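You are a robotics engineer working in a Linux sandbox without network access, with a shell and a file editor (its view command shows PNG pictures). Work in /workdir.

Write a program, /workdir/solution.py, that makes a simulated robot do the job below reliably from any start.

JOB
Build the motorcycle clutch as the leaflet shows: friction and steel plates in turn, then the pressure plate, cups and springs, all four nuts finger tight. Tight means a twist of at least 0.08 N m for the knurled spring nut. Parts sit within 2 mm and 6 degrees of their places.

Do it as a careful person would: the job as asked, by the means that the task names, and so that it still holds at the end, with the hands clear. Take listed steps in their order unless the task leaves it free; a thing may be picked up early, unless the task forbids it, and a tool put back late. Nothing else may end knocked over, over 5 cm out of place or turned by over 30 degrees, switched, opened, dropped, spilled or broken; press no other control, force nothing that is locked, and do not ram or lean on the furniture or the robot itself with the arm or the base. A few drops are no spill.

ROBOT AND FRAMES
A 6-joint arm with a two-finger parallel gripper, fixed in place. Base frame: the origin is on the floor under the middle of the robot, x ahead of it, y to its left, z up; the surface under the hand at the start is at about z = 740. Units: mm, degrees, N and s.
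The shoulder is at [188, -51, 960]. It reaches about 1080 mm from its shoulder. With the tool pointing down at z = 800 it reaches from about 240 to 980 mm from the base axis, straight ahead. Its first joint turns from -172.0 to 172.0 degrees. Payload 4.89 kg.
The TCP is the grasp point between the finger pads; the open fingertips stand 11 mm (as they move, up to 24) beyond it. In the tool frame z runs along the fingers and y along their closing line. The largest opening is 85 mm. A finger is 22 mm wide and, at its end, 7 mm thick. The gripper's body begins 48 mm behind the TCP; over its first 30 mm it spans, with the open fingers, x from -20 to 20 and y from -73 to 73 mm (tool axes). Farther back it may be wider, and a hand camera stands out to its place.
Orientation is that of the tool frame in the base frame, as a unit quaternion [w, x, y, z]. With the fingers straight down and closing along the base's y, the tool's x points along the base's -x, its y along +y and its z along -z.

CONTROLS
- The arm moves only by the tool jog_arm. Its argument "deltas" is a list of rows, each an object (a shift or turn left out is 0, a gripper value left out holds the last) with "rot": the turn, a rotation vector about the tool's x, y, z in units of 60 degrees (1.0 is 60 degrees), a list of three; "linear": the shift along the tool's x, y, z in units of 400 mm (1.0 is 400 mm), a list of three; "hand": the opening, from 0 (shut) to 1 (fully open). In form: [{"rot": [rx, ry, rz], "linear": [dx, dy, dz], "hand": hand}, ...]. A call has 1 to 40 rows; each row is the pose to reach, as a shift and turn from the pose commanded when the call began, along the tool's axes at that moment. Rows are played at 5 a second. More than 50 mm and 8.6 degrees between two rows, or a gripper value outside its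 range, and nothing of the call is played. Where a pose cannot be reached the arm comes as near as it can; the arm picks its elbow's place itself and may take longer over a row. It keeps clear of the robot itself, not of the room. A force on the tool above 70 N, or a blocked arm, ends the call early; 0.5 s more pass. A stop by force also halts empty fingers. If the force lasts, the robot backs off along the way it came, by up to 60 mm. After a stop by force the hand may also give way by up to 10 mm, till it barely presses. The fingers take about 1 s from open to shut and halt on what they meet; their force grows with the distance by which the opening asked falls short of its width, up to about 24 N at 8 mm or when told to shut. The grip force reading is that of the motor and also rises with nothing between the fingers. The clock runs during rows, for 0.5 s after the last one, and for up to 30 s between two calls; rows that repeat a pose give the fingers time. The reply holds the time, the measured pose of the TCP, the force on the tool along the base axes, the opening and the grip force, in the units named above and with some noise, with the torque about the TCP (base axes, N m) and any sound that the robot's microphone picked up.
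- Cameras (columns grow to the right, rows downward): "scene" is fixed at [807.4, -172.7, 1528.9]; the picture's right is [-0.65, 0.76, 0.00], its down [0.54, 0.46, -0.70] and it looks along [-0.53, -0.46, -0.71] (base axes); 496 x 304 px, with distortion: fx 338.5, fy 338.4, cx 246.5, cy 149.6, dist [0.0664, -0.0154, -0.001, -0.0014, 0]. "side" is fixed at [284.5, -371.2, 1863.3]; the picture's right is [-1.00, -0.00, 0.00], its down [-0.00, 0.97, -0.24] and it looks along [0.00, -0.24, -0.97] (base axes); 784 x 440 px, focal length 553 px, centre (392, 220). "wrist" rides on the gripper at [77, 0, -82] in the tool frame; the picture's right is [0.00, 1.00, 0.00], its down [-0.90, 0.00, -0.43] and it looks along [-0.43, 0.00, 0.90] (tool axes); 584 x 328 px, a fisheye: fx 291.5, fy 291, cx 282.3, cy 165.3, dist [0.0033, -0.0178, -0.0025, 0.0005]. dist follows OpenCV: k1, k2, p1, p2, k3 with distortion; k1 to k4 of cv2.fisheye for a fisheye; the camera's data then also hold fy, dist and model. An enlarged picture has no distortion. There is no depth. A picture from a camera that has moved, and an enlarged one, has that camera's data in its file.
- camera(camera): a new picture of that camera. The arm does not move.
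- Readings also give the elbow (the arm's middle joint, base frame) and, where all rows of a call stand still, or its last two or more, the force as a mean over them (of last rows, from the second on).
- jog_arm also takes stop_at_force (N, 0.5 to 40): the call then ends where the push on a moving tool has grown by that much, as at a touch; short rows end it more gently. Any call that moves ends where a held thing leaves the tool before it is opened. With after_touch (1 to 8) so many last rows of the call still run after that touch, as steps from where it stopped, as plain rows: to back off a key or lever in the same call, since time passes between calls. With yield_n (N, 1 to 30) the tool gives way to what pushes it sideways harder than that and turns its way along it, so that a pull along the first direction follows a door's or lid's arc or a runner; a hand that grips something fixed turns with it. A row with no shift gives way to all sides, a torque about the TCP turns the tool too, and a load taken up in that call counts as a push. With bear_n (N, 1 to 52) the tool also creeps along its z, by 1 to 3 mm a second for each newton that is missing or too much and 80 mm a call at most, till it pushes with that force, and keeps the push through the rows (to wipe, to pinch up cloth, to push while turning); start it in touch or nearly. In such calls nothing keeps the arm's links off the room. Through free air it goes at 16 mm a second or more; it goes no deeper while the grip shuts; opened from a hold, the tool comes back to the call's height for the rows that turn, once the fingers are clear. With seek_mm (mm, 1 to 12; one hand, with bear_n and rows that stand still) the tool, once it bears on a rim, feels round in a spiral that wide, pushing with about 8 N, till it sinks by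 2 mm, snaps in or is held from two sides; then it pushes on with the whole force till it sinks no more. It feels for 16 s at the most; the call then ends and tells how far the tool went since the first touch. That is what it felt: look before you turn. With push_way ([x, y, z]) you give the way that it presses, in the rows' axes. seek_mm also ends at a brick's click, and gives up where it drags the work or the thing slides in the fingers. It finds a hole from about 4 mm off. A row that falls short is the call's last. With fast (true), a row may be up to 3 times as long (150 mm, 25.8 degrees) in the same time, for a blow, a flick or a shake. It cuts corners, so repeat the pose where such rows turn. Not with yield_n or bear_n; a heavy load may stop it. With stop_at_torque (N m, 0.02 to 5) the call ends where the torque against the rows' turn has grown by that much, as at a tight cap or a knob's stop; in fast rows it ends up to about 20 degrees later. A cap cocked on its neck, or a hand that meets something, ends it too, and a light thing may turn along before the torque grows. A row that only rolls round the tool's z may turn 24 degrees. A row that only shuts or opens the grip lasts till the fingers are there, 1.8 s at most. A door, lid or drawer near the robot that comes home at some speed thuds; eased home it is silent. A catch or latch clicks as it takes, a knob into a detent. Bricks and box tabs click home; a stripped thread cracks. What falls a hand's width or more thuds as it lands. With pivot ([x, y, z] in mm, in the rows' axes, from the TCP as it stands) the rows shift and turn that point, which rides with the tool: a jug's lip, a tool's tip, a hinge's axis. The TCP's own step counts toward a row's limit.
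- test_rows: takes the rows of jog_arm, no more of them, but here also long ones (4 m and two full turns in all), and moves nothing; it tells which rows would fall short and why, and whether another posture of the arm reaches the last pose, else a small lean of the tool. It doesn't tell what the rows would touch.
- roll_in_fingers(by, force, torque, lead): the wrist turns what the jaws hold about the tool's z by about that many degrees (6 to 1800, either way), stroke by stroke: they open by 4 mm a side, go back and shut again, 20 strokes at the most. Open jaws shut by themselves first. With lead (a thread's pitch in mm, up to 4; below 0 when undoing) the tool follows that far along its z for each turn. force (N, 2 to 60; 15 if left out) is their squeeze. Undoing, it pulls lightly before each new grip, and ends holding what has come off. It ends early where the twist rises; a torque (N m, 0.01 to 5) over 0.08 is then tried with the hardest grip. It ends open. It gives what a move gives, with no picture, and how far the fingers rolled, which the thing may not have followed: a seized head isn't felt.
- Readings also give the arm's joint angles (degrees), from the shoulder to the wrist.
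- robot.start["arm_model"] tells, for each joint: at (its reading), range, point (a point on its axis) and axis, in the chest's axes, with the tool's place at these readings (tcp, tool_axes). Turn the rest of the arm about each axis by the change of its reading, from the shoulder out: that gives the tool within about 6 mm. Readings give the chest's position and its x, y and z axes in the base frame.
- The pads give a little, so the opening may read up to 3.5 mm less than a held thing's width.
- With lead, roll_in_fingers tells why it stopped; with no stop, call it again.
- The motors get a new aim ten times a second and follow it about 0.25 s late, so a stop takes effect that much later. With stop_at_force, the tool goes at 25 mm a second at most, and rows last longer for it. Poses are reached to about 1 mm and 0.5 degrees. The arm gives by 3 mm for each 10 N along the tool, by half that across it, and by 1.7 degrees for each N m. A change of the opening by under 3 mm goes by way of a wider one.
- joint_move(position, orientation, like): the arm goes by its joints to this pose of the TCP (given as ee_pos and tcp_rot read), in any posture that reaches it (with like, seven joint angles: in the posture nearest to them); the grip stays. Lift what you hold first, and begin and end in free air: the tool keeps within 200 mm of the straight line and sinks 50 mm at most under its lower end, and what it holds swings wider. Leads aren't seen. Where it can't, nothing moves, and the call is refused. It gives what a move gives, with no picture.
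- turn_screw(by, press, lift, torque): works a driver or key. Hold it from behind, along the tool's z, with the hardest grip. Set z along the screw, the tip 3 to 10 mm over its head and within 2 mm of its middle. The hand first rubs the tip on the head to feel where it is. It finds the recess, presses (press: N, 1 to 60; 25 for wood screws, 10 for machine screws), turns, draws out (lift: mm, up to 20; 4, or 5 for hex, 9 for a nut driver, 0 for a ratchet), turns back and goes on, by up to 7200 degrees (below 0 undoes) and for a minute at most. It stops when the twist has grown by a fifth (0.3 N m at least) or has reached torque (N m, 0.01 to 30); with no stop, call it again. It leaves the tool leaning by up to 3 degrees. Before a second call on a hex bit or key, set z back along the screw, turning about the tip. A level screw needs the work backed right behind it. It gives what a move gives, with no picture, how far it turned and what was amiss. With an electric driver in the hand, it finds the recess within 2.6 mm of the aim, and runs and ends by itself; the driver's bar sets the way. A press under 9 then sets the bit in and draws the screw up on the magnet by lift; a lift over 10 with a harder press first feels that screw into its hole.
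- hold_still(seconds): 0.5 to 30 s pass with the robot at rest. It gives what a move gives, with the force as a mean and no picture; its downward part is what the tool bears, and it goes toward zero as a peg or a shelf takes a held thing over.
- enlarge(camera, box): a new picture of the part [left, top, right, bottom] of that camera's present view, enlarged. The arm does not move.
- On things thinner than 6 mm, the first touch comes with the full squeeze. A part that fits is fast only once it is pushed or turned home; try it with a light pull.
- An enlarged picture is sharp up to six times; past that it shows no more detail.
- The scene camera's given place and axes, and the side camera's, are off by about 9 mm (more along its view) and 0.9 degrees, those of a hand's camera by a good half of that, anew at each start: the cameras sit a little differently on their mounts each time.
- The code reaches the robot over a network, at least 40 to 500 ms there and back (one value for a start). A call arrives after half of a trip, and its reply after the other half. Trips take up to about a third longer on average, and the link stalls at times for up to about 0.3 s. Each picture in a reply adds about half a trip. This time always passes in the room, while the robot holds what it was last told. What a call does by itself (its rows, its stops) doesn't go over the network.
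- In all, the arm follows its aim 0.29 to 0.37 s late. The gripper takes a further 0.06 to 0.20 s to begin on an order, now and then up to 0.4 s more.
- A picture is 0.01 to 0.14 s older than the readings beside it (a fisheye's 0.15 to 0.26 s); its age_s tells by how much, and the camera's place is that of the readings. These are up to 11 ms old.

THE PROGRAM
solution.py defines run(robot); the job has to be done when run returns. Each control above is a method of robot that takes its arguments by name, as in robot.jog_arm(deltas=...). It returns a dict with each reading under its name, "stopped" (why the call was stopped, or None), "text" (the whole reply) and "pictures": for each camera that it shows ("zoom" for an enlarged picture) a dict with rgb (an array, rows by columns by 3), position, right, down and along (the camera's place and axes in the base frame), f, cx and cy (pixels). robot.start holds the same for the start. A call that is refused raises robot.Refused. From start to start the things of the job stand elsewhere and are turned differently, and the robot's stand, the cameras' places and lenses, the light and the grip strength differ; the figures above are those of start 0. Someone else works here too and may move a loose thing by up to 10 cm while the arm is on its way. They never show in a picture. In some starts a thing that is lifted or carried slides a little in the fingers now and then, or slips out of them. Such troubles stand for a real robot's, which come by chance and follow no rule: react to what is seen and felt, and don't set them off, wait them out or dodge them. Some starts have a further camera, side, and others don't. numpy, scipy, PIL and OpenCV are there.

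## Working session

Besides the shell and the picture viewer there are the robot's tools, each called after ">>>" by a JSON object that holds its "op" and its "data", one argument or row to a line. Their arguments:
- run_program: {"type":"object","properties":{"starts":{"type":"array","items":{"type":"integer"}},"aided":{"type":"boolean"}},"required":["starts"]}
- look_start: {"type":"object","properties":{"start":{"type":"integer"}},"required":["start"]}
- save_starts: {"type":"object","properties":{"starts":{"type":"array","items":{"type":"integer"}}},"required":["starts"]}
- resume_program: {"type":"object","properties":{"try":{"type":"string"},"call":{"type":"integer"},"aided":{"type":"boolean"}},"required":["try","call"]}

Start 0 reads:
time_s: 0.0
ee_pos: [-20.8, -560.0, 1045.8]
tcp_rot: [0.0, 0.0, 1.0, 0.0]
contact_force: [1.2, -0.2, 0.3]
ft_torque: [-0.01, -0.01, -0.01]
grip_width: 85.0
grip_force: 0.0
joint angles: [-111.9, 9.3, 0.0, 94.3, 103.6, 90.0, -111.9]
elbow: [41.0, -66.8, 1380.3]
chest position: [-0.1, 0.0, 959.9]
chest axes: [[1.0, -0.0002, 0.0], [0.0002, 1.0, 0.0], [0.0, 0.0, 1.0]]
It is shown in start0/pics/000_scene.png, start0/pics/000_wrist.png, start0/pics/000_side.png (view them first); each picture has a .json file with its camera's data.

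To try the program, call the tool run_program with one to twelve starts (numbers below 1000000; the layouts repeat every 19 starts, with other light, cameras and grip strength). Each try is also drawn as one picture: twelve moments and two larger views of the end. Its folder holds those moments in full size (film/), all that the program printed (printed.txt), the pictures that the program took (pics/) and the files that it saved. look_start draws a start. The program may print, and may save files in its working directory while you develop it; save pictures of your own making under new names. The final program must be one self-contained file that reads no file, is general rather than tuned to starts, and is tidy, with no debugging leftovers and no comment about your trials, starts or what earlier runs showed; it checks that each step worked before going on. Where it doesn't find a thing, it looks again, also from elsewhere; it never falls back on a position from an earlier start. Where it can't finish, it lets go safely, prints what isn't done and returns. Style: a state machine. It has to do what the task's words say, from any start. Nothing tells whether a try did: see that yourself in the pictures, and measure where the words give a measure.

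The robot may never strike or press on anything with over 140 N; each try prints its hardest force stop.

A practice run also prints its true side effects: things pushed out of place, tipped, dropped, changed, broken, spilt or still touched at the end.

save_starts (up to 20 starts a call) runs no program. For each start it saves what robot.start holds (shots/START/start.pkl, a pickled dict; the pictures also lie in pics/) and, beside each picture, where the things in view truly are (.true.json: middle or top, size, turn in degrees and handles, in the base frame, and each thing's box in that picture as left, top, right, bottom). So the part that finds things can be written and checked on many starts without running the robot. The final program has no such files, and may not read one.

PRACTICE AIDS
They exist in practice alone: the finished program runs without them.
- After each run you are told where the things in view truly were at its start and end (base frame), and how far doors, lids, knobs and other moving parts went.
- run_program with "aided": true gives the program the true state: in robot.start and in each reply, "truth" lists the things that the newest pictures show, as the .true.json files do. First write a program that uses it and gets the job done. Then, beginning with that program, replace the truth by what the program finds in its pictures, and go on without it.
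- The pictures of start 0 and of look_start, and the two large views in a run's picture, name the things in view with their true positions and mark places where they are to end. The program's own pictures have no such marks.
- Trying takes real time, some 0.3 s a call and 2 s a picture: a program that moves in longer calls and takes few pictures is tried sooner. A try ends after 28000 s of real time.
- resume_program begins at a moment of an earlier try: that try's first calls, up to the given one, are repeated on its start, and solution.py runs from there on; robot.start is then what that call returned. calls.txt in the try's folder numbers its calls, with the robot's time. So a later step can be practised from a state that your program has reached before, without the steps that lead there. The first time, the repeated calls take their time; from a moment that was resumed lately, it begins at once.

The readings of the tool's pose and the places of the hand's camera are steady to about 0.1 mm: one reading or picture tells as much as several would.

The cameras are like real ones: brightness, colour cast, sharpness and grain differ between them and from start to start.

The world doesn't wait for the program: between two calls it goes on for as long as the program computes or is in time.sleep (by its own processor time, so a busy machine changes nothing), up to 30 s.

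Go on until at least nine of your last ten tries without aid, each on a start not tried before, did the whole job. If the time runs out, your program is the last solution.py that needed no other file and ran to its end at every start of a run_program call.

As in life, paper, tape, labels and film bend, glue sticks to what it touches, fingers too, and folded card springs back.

```bash
cd /workdir; ls -laR . | head -50; cat start0/pics/*.json; nproc; free -g; python3 -V; pip list 2>/dev/null
```

```text
.:
total 16
drwxr-xr-x  4 agent agent 4096 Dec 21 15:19 .
drwxr-xr-x 22 root  root  4096 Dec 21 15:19 ..
drwxr-xr-x  2 agent agent 4096 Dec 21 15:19 pics
drwxr-xr-x  3 agent agent 4096 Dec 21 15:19 start0

./pics:
total 8
drwxr-xr-x 2 agent agent 4096 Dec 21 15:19 .
drwxr-xr-x 4 agent agent 4096 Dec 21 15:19 ..

./start0:
total 12
drwxr-xr-x 3 agent agent 4096 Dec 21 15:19 .
drwxr-xr-x 4 agent agent 4096 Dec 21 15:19 ..
drwxr-xr-x 2 agent agent 4096 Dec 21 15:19 pics

./start0/pics:
total 1164
drwxr-xr-x 2 agent agent   4096 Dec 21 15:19 .
drwxr-xr-x 3 agent agent   4096 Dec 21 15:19 ..
-rw-r--r-- 1 agent agent    275 Jan  1  1970 000_scene.json
-rw-r--r-- 1 agent agent 258565 Jan  1  1970 000_scene.png
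-rw-r--r-- 1 agent agent    195 Jan  1  1970 000_side.json
-rw-r--r-- 1 agent agent 601329 Jan  1  1970 000_side.png
-rw-r--r-- 1 agent agent    270 Jan  1  1970 000_wrist.json
-rw-r--r-- 1 agent agent 304586 Jan  1  1970 000_wrist.png
{"position": [807.4, -172.7, 1528.9], "right": [-0.6504, 0.7596, 0.0], "down": [0.5401, 0.4624, -0.7032], "along": [-0.5341, -0.4574, -0.711], "f": 338.5, "cx": 246.5, "cy": 149.6, "fy": 338.4, "dist": [0.0664, -0.0154, -0.001, -0.0014, 0], "model": "radial", "age_s": 0.116}{"position": [284.5, -371.2, 1863.3], "right": [-1.0, -0.0004, 0.0], "down": [-0.0004, 0.9714, -0.2374], "along": [0.0001, -0.2374, -0.9714], "f": 553.3, "cx": 392.0, "cy": 220.0, "age_s": 0.122}{"position": [-97.7, -560.0, 1127.4], "right": [-0.0016, 1.0, 0.0003], "down": [0.9031, 0.0013, 0.4294], "along": [0.4294, 0.0009, -0.9031], "f": 291.5, "cx": 282.3, "cy": 165.3, "fy": 291.0, "dist": [0.0033, -0.0178, -0.0025, 0.0005], "model": "fisheye", "age_s": 0.24}2
               total        used        free      shared  buff/cache   available
Mem:               3           0           3           0           0           3
Swap:              0           0           0
Python 3.13.15
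```

View /workdir/start0/pics/000_scene.png

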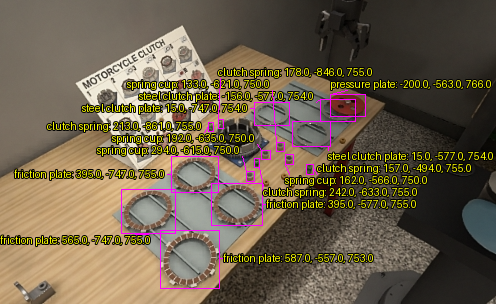

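View /workdir/start0/pics/000_wrist.png

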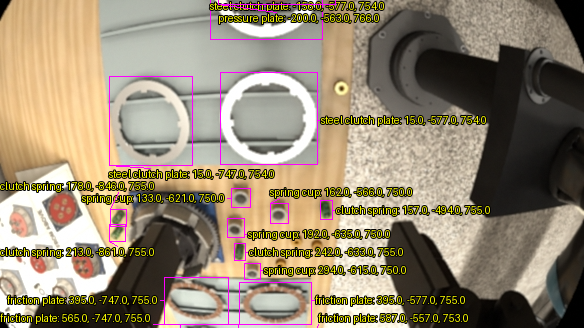

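View /workdir/start0/pics/000_side.png

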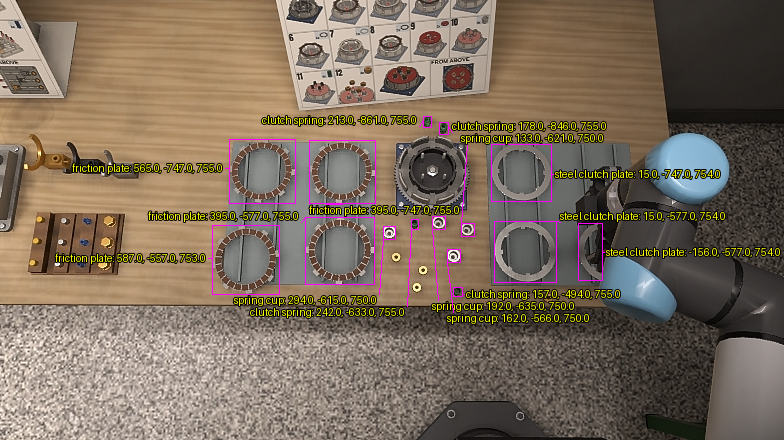

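>>> {"op": "save_starts", "data": {
  "starts": [0,1,2,3,4,5,6,7,8,9,10,11,12,13,14,15,16,17,18]
}}

```text
shots/0: start.pkl, pics/000_scene.true.json, pics/000_wrist.true.json, pics/000_side.true.json
shots/1: start.pkl, pics/000_scene.true.json, pics/000_wrist.true.json, pics/000_side.true.json
shots/2: start.pkl, pics/000_scene.true.json, pics/000_wrist.true.json, pics/000_side.true.json
shots/3: start.pkl, pics/000_scene.true.json, pics/000_wrist.true.json, pics/000_side.true.json
shots/4: start.pkl, pics/000_scene.true.json, pics/000_wrist.true.json, pics/000_side.true.json
shots/5: start.pkl, pics/000_scene.true.json, pics/000_wrist.true.json, pics/000_side.true.json
shots/6: start.pkl, pics/000_scene.true.json, pics/000_wrist.true.json, pics/000_side.true.json
shots/7: start.pkl, pics/000_scene.true.json, pics/000_wrist.true.json, pics/000_side.true.json
shots/8: start.pkl, pics/000_scene.true.json, pics/000_wrist.true.json, pics/000_side.true.json
shots/9: start.pkl, pics/000_scene.true.json, pics/000_wrist.true.json, pics/000_side.true.json
shots/10: start.pkl, pics/000_scene.true.json, pics/000_wrist.true.json, pics/000_side.true.json
shots/11: start.pkl, pics/000_scene.true.json, pics/000_wrist.true.json, pics/000_side.true.json
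shots/12: start.pkl, pics/000_scene.true.json, pics/000_wrist.true.json, pics/000_side.true.json
shots/13: start.pkl, pics/000_scene.true.json, pics/000_wrist.true.json, pics/000_side.true.json
shots/14: start.pkl, pics/000_scene.true.json, pics/000_wrist.true.json, pics/000_side.true.json
shots/15: start.pkl, pics/000_scene.true.json, pics/000_wrist.true.json, pics/000_side.true.json
shots/16: start.pkl, pics/000_scene.true.json, pics/000_wrist.true.json, pics/000_side.true.json
shots/17: start.pkl, pics/000_scene.true.json, pics/000_wrist.true.json, pics/000_side.true.json
shots/18: start.pkl, pics/000_scene.true.json, pics/000_wrist.true.json, pics/000_side.true.json
```

```bash
cd /workdir; ls -R shots | head -40; python3 -c "
import numpy, scipy, cv2, PIL
print(numpy.__version__, scipy.__version__, cv2.__version__, PIL.__version__)
import importlib
for m in ['matplotlib','sklearn','skimage','torch','numba','mujoco']:
    try:
        importlib.import_module(m); print(m,'yes')
    except Exception as e: print(m,'no')
"; which gcc g++ cc
```

```text
shots:
0
1
10
11
12
13
14
15
16
17
18
2
3
4
5
6
7
8
9

shots/0:
pics
start.pkl

shots/0/pics:
000_scene.json
000_scene.png
000_scene.true.json
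000_side.json
000_side.png
000_side.true.json
000_wrist.json
000_wrist.png
000_wrist.true.json

shots/1:
pics
start.pkl

2.3.5 1.16.1 4.12.0 12.3.0
matplotlib no
sklearn no
skimage no
torch no
numba no
mujoco yeswhich: no gcc in (/usr/local/sbin:/usr/local/bin:/usr/sbin:/usr/bin:/sbin:/bin)
which: no g++ in (/usr/local/sbin:/usr/local/bin:/usr/sbin:/usr/bin:/sbin:/bin)
which: no cc in (/usr/local/sbin:/usr/local/bin:/usr/sbin:/usr/bin:/sbin:/bin)
```

```bash
cd /workdir; python3 -c "
import json
for c in ['scene','wrist','side']:
    d=json.load(open(f'shots/0/pics/000_{c}.true.json'))
    print(c)
    if isinstance(d,dict):
        for k,v in d.items():
            if isinstance(v,list):
                for x in v: print('  ',x)
            else: print(k,v)
    else:
        for x in d: print('  ',x)
import pickle
s=pickle.load(open('shots/0/start.pkl','rb'))
for k,v in s.items():
    if k!='pictures': print(k,':',v)
for k,v in s['pictures'].items():
    print(k,{a:(b if a!='rgb' else b.shape) for a,b in v.items()})
"
```

```text
scene
time_s 0.0
   {'name': 'friction plate', 'centre': [395.0, -577.0, 755.0], 'size': [140.0, 140.0, 4.0], 'yaw': 180.0, 'tilt': 0, 'foot_top_z': [753.0, 757.0], 'box': [211, 183, 262, 225]}
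   {'name': 'steel clutch plate', 'centre': [15.0, -577.0, 754.0], 'size': [126.0, 126.0, 2.0], 'yaw': -177.0, 'tilt': 0, 'foot_top_z': [753.0, 755.0], 'box': [292, 121, 330, 146]}
   {'name': 'friction plate', 'centre': [395.0, -747.0, 755.0], 'size': [140.0, 140.0, 4.0], 'yaw': 176.0, 'tilt': 0, 'foot_top_z': [753.0, 757.0], 'box': [171, 156, 218, 192]}
   {'name': 'steel clutch plate', 'centre': [15.0, -747.0, 754.0], 'size': [126.0, 126.0, 2.0], 'yaw': 178.0, 'tilt': 0, 'foot_top_z': [753.0, 755.0], 'box': [254, 102, 289, 125]}
   {'name': 'friction plate', 'centre': [587.0, -557.0, 753.0], 'size': [140.0, 140.0, 4.0], 'yaw': -171.0, 'tilt': 6, 'foot_top_z': [741.0, 765.0], 'box': [160, 230, 219, 288]}
   {'name': 'steel clutch plate', 'centre': [-156.0, -577.0, 754.0], 'size': [126.0, 126.0, 2.0], 'yaw': -179.0, 'tilt': 0, 'foot_top_z': [753.0, 756.0], 'box': [320, 99, 355, 121]}
   {'name': 'friction plate', 'centre': [565.0, -747.0, 755.0], 'size': [140.0, 140.0, 4.0], 'yaw': 177.0, 'tilt': 0, 'foot_top_z': [753.0, 757.0], 'box': [121, 189, 175, 233]}
   {'name': 'pressure plate', 'centre': [-200.0, -563.0, 766.0], 'size': [126.0, 126.0, 22.0], 'yaw': 27.0, 'tilt': 0, 'foot_top_z': [755.0, 778.0], 'box': [330, 94, 365, 116]}
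   {'name': 'spring cup', 'centre': [294.0, -615.0, 750.0], 'size': [26.0, 26.0, 20.0], 'yaw': -92.0, 'tilt': 0, 'foot_top_z': [740.0, 760.0], 'box': [246, 171, 254, 181]}
   {'name': 'clutch spring', 'centre': [213.0, -861.0, 755.0], 'size': [16.0, 16.0, 30.0], 'yaw': -89.0, 'tilt': 0, 'foot_top_z': [740.0, 770.0], 'box': [208, 122, 213, 131]}
   {'name': 'spring cup', 'centre': [192.0, -635.0, 750.0], 'size': [26.0, 26.0, 20.0], 'yaw': -116.0, 'tilt': 0, 'foot_top_z': [740.0, 760.0], 'box': [261, 150, 270, 159]}
   {'name': 'clutch spring', 'centre': [157.0, -494.0, 755.0], 'size': [16.0, 16.0, 30.0], 'yaw': -16.0, 'tilt': 0, 'foot_top_z': [740.0, 770.0], 'box': [306, 164, 313, 174]}
   {'name': 'spring cup', 'centre': [162.0, -566.0, 750.0], 'size': [26.0, 26.0, 20.0], 'yaw': -167.0, 'tilt': 0, 'foot_top_z': [740.0, 760.0], 'box': [285, 154, 293, 164]}
   {'name': 'clutch spring', 'centre': [242.0, -633.0, 755.0], 'size': [16.0, 16.0, 30.0], 'yaw': 75.0, 'tilt': 0, 'foot_top_z': [740.0, 770.0], 'box': [254, 158, 259, 167]}
   {'name': 'spring cup', 'centre': [133.0, -621.0, 750.0], 'size': [26.0, 26.0, 20.0], 'yaw': -135.0, 'tilt': 0, 'foot_top_z': [740.0, 760.0], 'box': [276, 142, 284, 151]}
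   {'name': 'clutch spring', 'centre': [178.0, -846.0, 755.0], 'size': [16.0, 16.0, 30.0], 'yaw': -35.0, 'tilt': 0, 'foot_top_z': [740.0, 770.0], 'box': [218, 119, 223, 128]}
wrist
time_s 0.0
   {'name': 'friction plate', 'centre': [395.0, -577.0, 755.0], 'size': [140.0, 140.0, 4.0], 'yaw': 180.0, 'tilt': 0, 'foot_top_z': [753.0, 757.0], 'box': [239, 282, 311, 324]}
   {'name': 'steel clutch plate', 'centre': [15.0, -577.0, 754.0], 'size': [126.0, 126.0, 2.0], 'yaw': -177.0, 'tilt': 0, 'foot_top_z': [753.0, 755.0], 'box': [220, 72, 317, 164]}
   {'name': 'friction plate', 'centre': [395.0, -747.0, 755.0], 'size': [140.0, 140.0, 4.0], 'yaw': 176.0, 'tilt': 0, 'foot_top_z': [753.0, 757.0], 'box': [164, 277, 228, 324]}
   {'name': 'steel clutch plate', 'centre': [15.0, -747.0, 754.0], 'size': [126.0, 126.0, 2.0], 'yaw': 178.0, 'tilt': 0, 'foot_top_z': [753.0, 755.0], 'box': [109, 76, 192, 165]}
   {'name': 'friction plate', 'centre': [587.0, -557.0, 753.0], 'size': [140.0, 140.0, 4.0], 'yaw': -171.0, 'tilt': 6, 'foot_top_z': [741.0, 765.0], 'box': [257, 336, 314, 357]}
   {'name': 'steel clutch plate', 'centre': [-156.0, -577.0, 754.0], 'size': [126.0, 126.0, 2.0], 'yaw': -179.0, 'tilt': 0, 'foot_top_z': [753.0, 756.0], 'box': [210, -58, 322, 39]}
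   {'name': 'friction plate', 'centre': [565.0, -747.0, 755.0], 'size': [140.0, 140.0, 4.0], 'yaw': 177.0, 'tilt': 0, 'foot_top_z': [753.0, 757.0], 'box': [180, 324, 238, 356]}
   {'name': 'pressure plate', 'centre': [-200.0, -563.0, 766.0], 'size': [126.0, 126.0, 22.0], 'yaw': 27.0, 'tilt': 0, 'foot_top_z': [755.0, 778.0], 'box': [218, -88, 335, 4]}
   {'name': 'spring cup', 'centre': [294.0, -615.0, 750.0], 'size': [26.0, 26.0, 20.0], 'yaw': -92.0, 'tilt': 0, 'foot_top_z': [740.0, 760.0], 'box': [244, 263, 260, 279]}
   {'name': 'clutch spring', 'centre': [213.0, -861.0, 755.0], 'size': [16.0, 16.0, 30.0], 'yaw': -89.0, 'tilt': 0, 'foot_top_z': [740.0, 770.0], 'box': [109, 224, 125, 241]}
   {'name': 'spring cup', 'centre': [192.0, -635.0, 750.0], 'size': [26.0, 26.0, 20.0], 'yaw': -116.0, 'tilt': 0, 'foot_top_z': [740.0, 760.0], 'box': [227, 218, 244, 237]}
   {'name': 'clutch spring', 'centre': [157.0, -494.0, 755.0], 'size': [16.0, 16.0, 30.0], 'yaw': -16.0, 'tilt': 0, 'foot_top_z': [740.0, 770.0], 'box': [320, 200, 332, 219]}
   {'name': 'spring cup', 'centre': [162.0, -566.0, 750.0], 'size': [26.0, 26.0, 20.0], 'yaw': -167.0, 'tilt': 0, 'foot_top_z': [740.0, 760.0], 'box': [270, 203, 288, 223]}
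   {'name': 'clutch spring', 'centre': [242.0, -633.0, 755.0], 'size': [16.0, 16.0, 30.0], 'yaw': 75.0, 'tilt': 0, 'foot_top_z': [740.0, 770.0], 'box': [234, 243, 245, 260]}
   {'name': 'spring cup', 'centre': [133.0, -621.0, 750.0], 'size': [26.0, 26.0, 20.0], 'yaw': -135.0, 'tilt': 0, 'foot_top_z': [740.0, 760.0], 'box': [231, 188, 250, 207]}
   {'name': 'clutch spring', 'centre': [178.0, -846.0, 755.0], 'size': [16.0, 16.0, 30.0], 'yaw': -35.0, 'tilt': 0, 'foot_top_z': [740.0, 770.0], 'box': [110, 209, 126, 226]}
side
time_s 0.0
   {'name': 'friction plate', 'centre': [395.0, -577.0, 755.0], 'size': [140.0, 140.0, 4.0], 'yaw': 180.0, 'tilt': 0, 'foot_top_z': [753.0, 757.0], 'box': [305, 217, 374, 284]}
   {'name': 'steel clutch plate', 'centre': [15.0, -577.0, 754.0], 'size': [126.0, 126.0, 2.0], 'yaw': -177.0, 'tilt': 0, 'foot_top_z': [753.0, 755.0], 'box': [494, 221, 556, 282]}
   {'name': 'friction plate', 'centre': [395.0, -747.0, 755.0], 'size': [140.0, 140.0, 4.0], 'yaw': 176.0, 'tilt': 0, 'foot_top_z': [753.0, 757.0], 'box': [309, 140, 375, 203]}
   {'name': 'steel clutch plate', 'centre': [15.0, -747.0, 754.0], 'size': [126.0, 126.0, 2.0], 'yaw': 178.0, 'tilt': 0, 'foot_top_z': [753.0, 755.0], 'box': [491, 144, 551, 201]}
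   {'name': 'friction plate', 'centre': [587.0, -557.0, 753.0], 'size': [140.0, 140.0, 4.0], 'yaw': -171.0, 'tilt': 6, 'foot_top_z': [741.0, 765.0], 'box': [212, 225, 279, 294]}
   {'name': 'steel clutch plate', 'centre': [-156.0, -577.0, 754.0], 'size': [126.0, 126.0, 2.0], 'yaw': -179.0, 'tilt': 0, 'foot_top_z': [753.0, 756.0], 'box': [578, 223, 602, 280]}
   {'name': 'friction plate', 'centre': [565.0, -747.0, 755.0], 'size': [140.0, 140.0, 4.0], 'yaw': 177.0, 'tilt': 0, 'foot_top_z': [753.0, 757.0], 'box': [229, 139, 295, 203]}
   {'name': 'pressure plate', 'centre': [-200.0, -563.0, 766.0], 'size': [126.0, 126.0, 22.0], 'yaw': 27.0, 'tilt': 0, 'foot_top_z': [755.0, 778.0]}
   {'name': 'spring cup', 'centre': [294.0, -615.0, 750.0], 'size': [26.0, 26.0, 20.0], 'yaw': -92.0, 'tilt': 0, 'foot_top_z': [740.0, 760.0], 'box': [383, 226, 395, 239]}
   {'name': 'clutch spring', 'centre': [213.0, -861.0, 755.0], 'size': [16.0, 16.0, 30.0], 'yaw': -89.0, 'tilt': 0, 'foot_top_z': [740.0, 770.0], 'box': [423, 116, 431, 127]}
   {'name': 'spring cup', 'centre': [192.0, -635.0, 750.0], 'size': [26.0, 26.0, 20.0], 'yaw': -116.0, 'tilt': 0, 'foot_top_z': [740.0, 760.0], 'box': [432, 216, 445, 229]}
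   {'name': 'clutch spring', 'centre': [157.0, -494.0, 755.0], 'size': [16.0, 16.0, 30.0], 'yaw': -16.0, 'tilt': 0, 'foot_top_z': [740.0, 770.0], 'box': [453, 287, 462, 296]}
   {'name': 'spring cup', 'centre': [162.0, -566.0, 750.0], 'size': [26.0, 26.0, 20.0], 'yaw': -167.0, 'tilt': 0, 'foot_top_z': [740.0, 760.0], 'box': [447, 249, 460, 262]}
   {'name': 'clutch spring', 'centre': [242.0, -633.0, 755.0], 'size': [16.0, 16.0, 30.0], 'yaw': 75.0, 'tilt': 0, 'foot_top_z': [740.0, 770.0], 'box': [411, 219, 418, 229]}
   {'name': 'spring cup', 'centre': [133.0, -621.0, 750.0], 'size': [26.0, 26.0, 20.0], 'yaw': -135.0, 'tilt': 0, 'foot_top_z': [740.0, 760.0], 'box': [461, 223, 474, 236]}
   {'name': 'clutch spring', 'centre': [178.0, -846.0, 755.0], 'size': [16.0, 16.0, 30.0], 'yaw': -35.0, 'tilt': 0, 'foot_top_z': [740.0, 770.0], 'box': [439, 122, 448, 134]}
stopped : None
text : time_s: 0.0
ee_pos: [-20.8, -560.0, 1045.8]
tcp_rot: [0.0, 0.0, 1.0, 0.0]
contact_force: [1.2, -0.2, 0.3]
ft_torque: [-0.01, -0.01, -0.01]
grip_width: 85.0
grip_force: 0.0
joint angles: [-111.9, 9.3, 0.0, 94.3, 103.6, 90.0, -111.9]
elbow: [41.0, -66.8, 1380.3]
chest position: [-0.1, 0.0, 959.9]
chest axes: [[1.0, -0.0002, 0.0], [0.0002, 1.0, 0.0], [0.0, 0.0, 1.0]]
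time_s : 0.0
ee_pos : [-20.8, -560.0, 1045.8]
tcp_rot : [0.0, 0.0, 1.0, 0.0]
contact_force : [1.2, -0.2, 0.3]
ft_torque : [-0.01, -0.01, -0.01]
grip_width : 85.0
grip_force : 0.0
joint angles : [-111.9, 9.3, 0.0, 94.3, 103.6, 90.0, -111.9]
elbow : [41.0, -66.8, 1380.3]
chest position : [-0.1, 0.0, 959.9]
chest axes : [[1.0, -0.0002, 0.0], [0.0002, 1.0, 0.0], [0.0, 0.0, 1.0]]
arm_model : {'at': [-111.9, 9.29, 0.0, 94.28, 103.58, 90.02, -111.9], 'range': [[-170.0, 170.0], [-95.0, 112.0], [0.0, 0.0], [2.0, 164.0], [-66.0, 273.0], [-170.0, 170.0], [-175.0, 175.0]], 'point': [[60.0, 0.0, 0.0], [188.0, -51.5, 0.0], [188.0, -51.5, 0.0], [40.9, -66.2, 419.4], [-101.2, -419.8, 327.5], [16.6, -467.2, 327.5], [-20.7, -560.0, 227.5]], 'axis': [[0.0, 0.0, 1.0], [0.9278, -0.373, 0.0], [0.0, 0.0, 0.0], [0.9278, -0.373, 0.0], [-0.9278, 0.373, 0.0], [0.373, 0.9278, -0.0003], [-0.0005, -0.0001, -1.0]], 'slides': [False, False, False, False, False, False, False], 'tcp': [-20.8, -560.0, 85.5], 'tool_axes': [[-1.0, 0.0, 0.0005], [0.0, 1.0, -0.0001], [-0.0005, -0.0001, -1.0]]}
scene {'position': array([ 807.4, -172.7, 1528.9]), 'right': array([-0.6504,  0.7596,  0.    ]), 'down': array([ 0.5401,  0.4624, -0.7032]), 'along': array([-0.5341, -0.4574, -0.711 ]), 'f': 338.5, 'cx': 246.5, 'cy': 149.6, 'fy': 338.4, 'dist': array([ 0.0664, -0.0154, -0.001 , -0.0014,  0.    ]), 'model': 'radial', 'age_s': 0.116, 'rgb': (304, 496, 3)}
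wrist {'position': array([ -97.7, -560. , 1127.4]), 'right': array([-1.6e-03,  1.0e+00,  3.0e-04]), 'down': array([0.9031, 0.0013, 0.4294]), 'along': array([ 4.294e-01,  9.000e-04, -9.031e-01]), 'f': 291.5, 'cx': 282.3, 'cy': 165.3, 'fy': 291.0, 'dist': array([ 0.0033, -0.0178, -0.0025,  0.0005]), 'model': 'fisheye', 'age_s': 0.24, 'rgb': (328, 584, 3)}
side {'position': array([ 284.5, -371.2, 1863.3]), 'right': array([-1.e+00, -4.e-04,  0.e+00]), 'down': array([-4.000e-04,  9.714e-01, -2.374e-01]), 'along': array([ 1.000e-04, -2.374e-01, -9.714e-01]), 'f': 553.3, 'cx': 392.0, 'cy': 220.0, 'age_s': 0.122, 'rgb': (440, 784, 3)}
```

```bash
cd /workdir; mkdir -p v; python3 -c "
import cv2, numpy as np
for cam in ['side','scene','wrist']:
    ims=[cv2.imread(f'shots/{i}/pics/000_{cam}.png') for i in range(19)]
    print([im.shape for im in ims])
    for g in range(0,19,4 if cam=='side' else 9):
        n=4 if cam=='side' else 9
        c=2 if cam=='side' else 3
        sub=ims[g:g+n]
        H=max(i.shape[0] for i in sub);W=max(i.shape[1] for i in sub)
        M=np.zeros((H*((len(sub)+c-1)//c),W*c,3),np.uint8)
        for k,im in enumerate(sub):
            im=im.copy(); cv2.putText(im,str(g+k),(5,20),0,0.7,(0,255,255),2)
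            M[(k//c)*H:(k//c)*H+im.shape[0],(k%c)*W:(k%c)*W+im.shape[1]]=im
        cv2.imwrite(f'v/m_{cam}_{g}.png',M)
"; ls v
```

```text
[(440, 784, 3), (440, 784, 3), (440, 784, 3), (440, 784, 3), (440, 784, 3), (440, 784, 3), (440, 784, 3), (440, 784, 3), (440, 784, 3), (440, 784, 3), (440, 784, 3), (440, 784, 3), (440, 784, 3), (440, 784, 3), (440, 784, 3), (440, 784, 3), (440, 784, 3), (440, 784, 3), (440, 784, 3)]
[(304, 496, 3), (304, 496, 3), (304, 496, 3), (304, 496, 3), (304, 496, 3), (304, 496, 3), (304, 496, 3), (304, 496, 3), (304, 496, 3), (304, 496, 3), (304, 496, 3), (304, 496, 3), (304, 496, 3), (304, 496, 3), (304, 496, 3), (304, 496, 3), (304, 496, 3), (304, 496, 3), (304, 496, 3)]
[(328, 584, 3), (328, 584, 3), (328, 584, 3), (328, 584, 3), (328, 584, 3), (328, 584, 3), (328, 584, 3), (328, 584, 3), (328, 584, 3), (328, 584, 3), (328, 584, 3), (328, 584, 3), (328, 584, 3), (328, 584, 3), (328, 584, 3), (328, 584, 3), (328, 584, 3), (328, 584, 3), (328, 584, 3)]
m_scene_0.png
m_scene_18.png
m_scene_9.png
m_side_0.png
m_side_12.png
m_side_16.png
m_side_4.png
m_side_8.png
m_wrist_0.png
m_wrist_18.png
m_wrist_9.png
```

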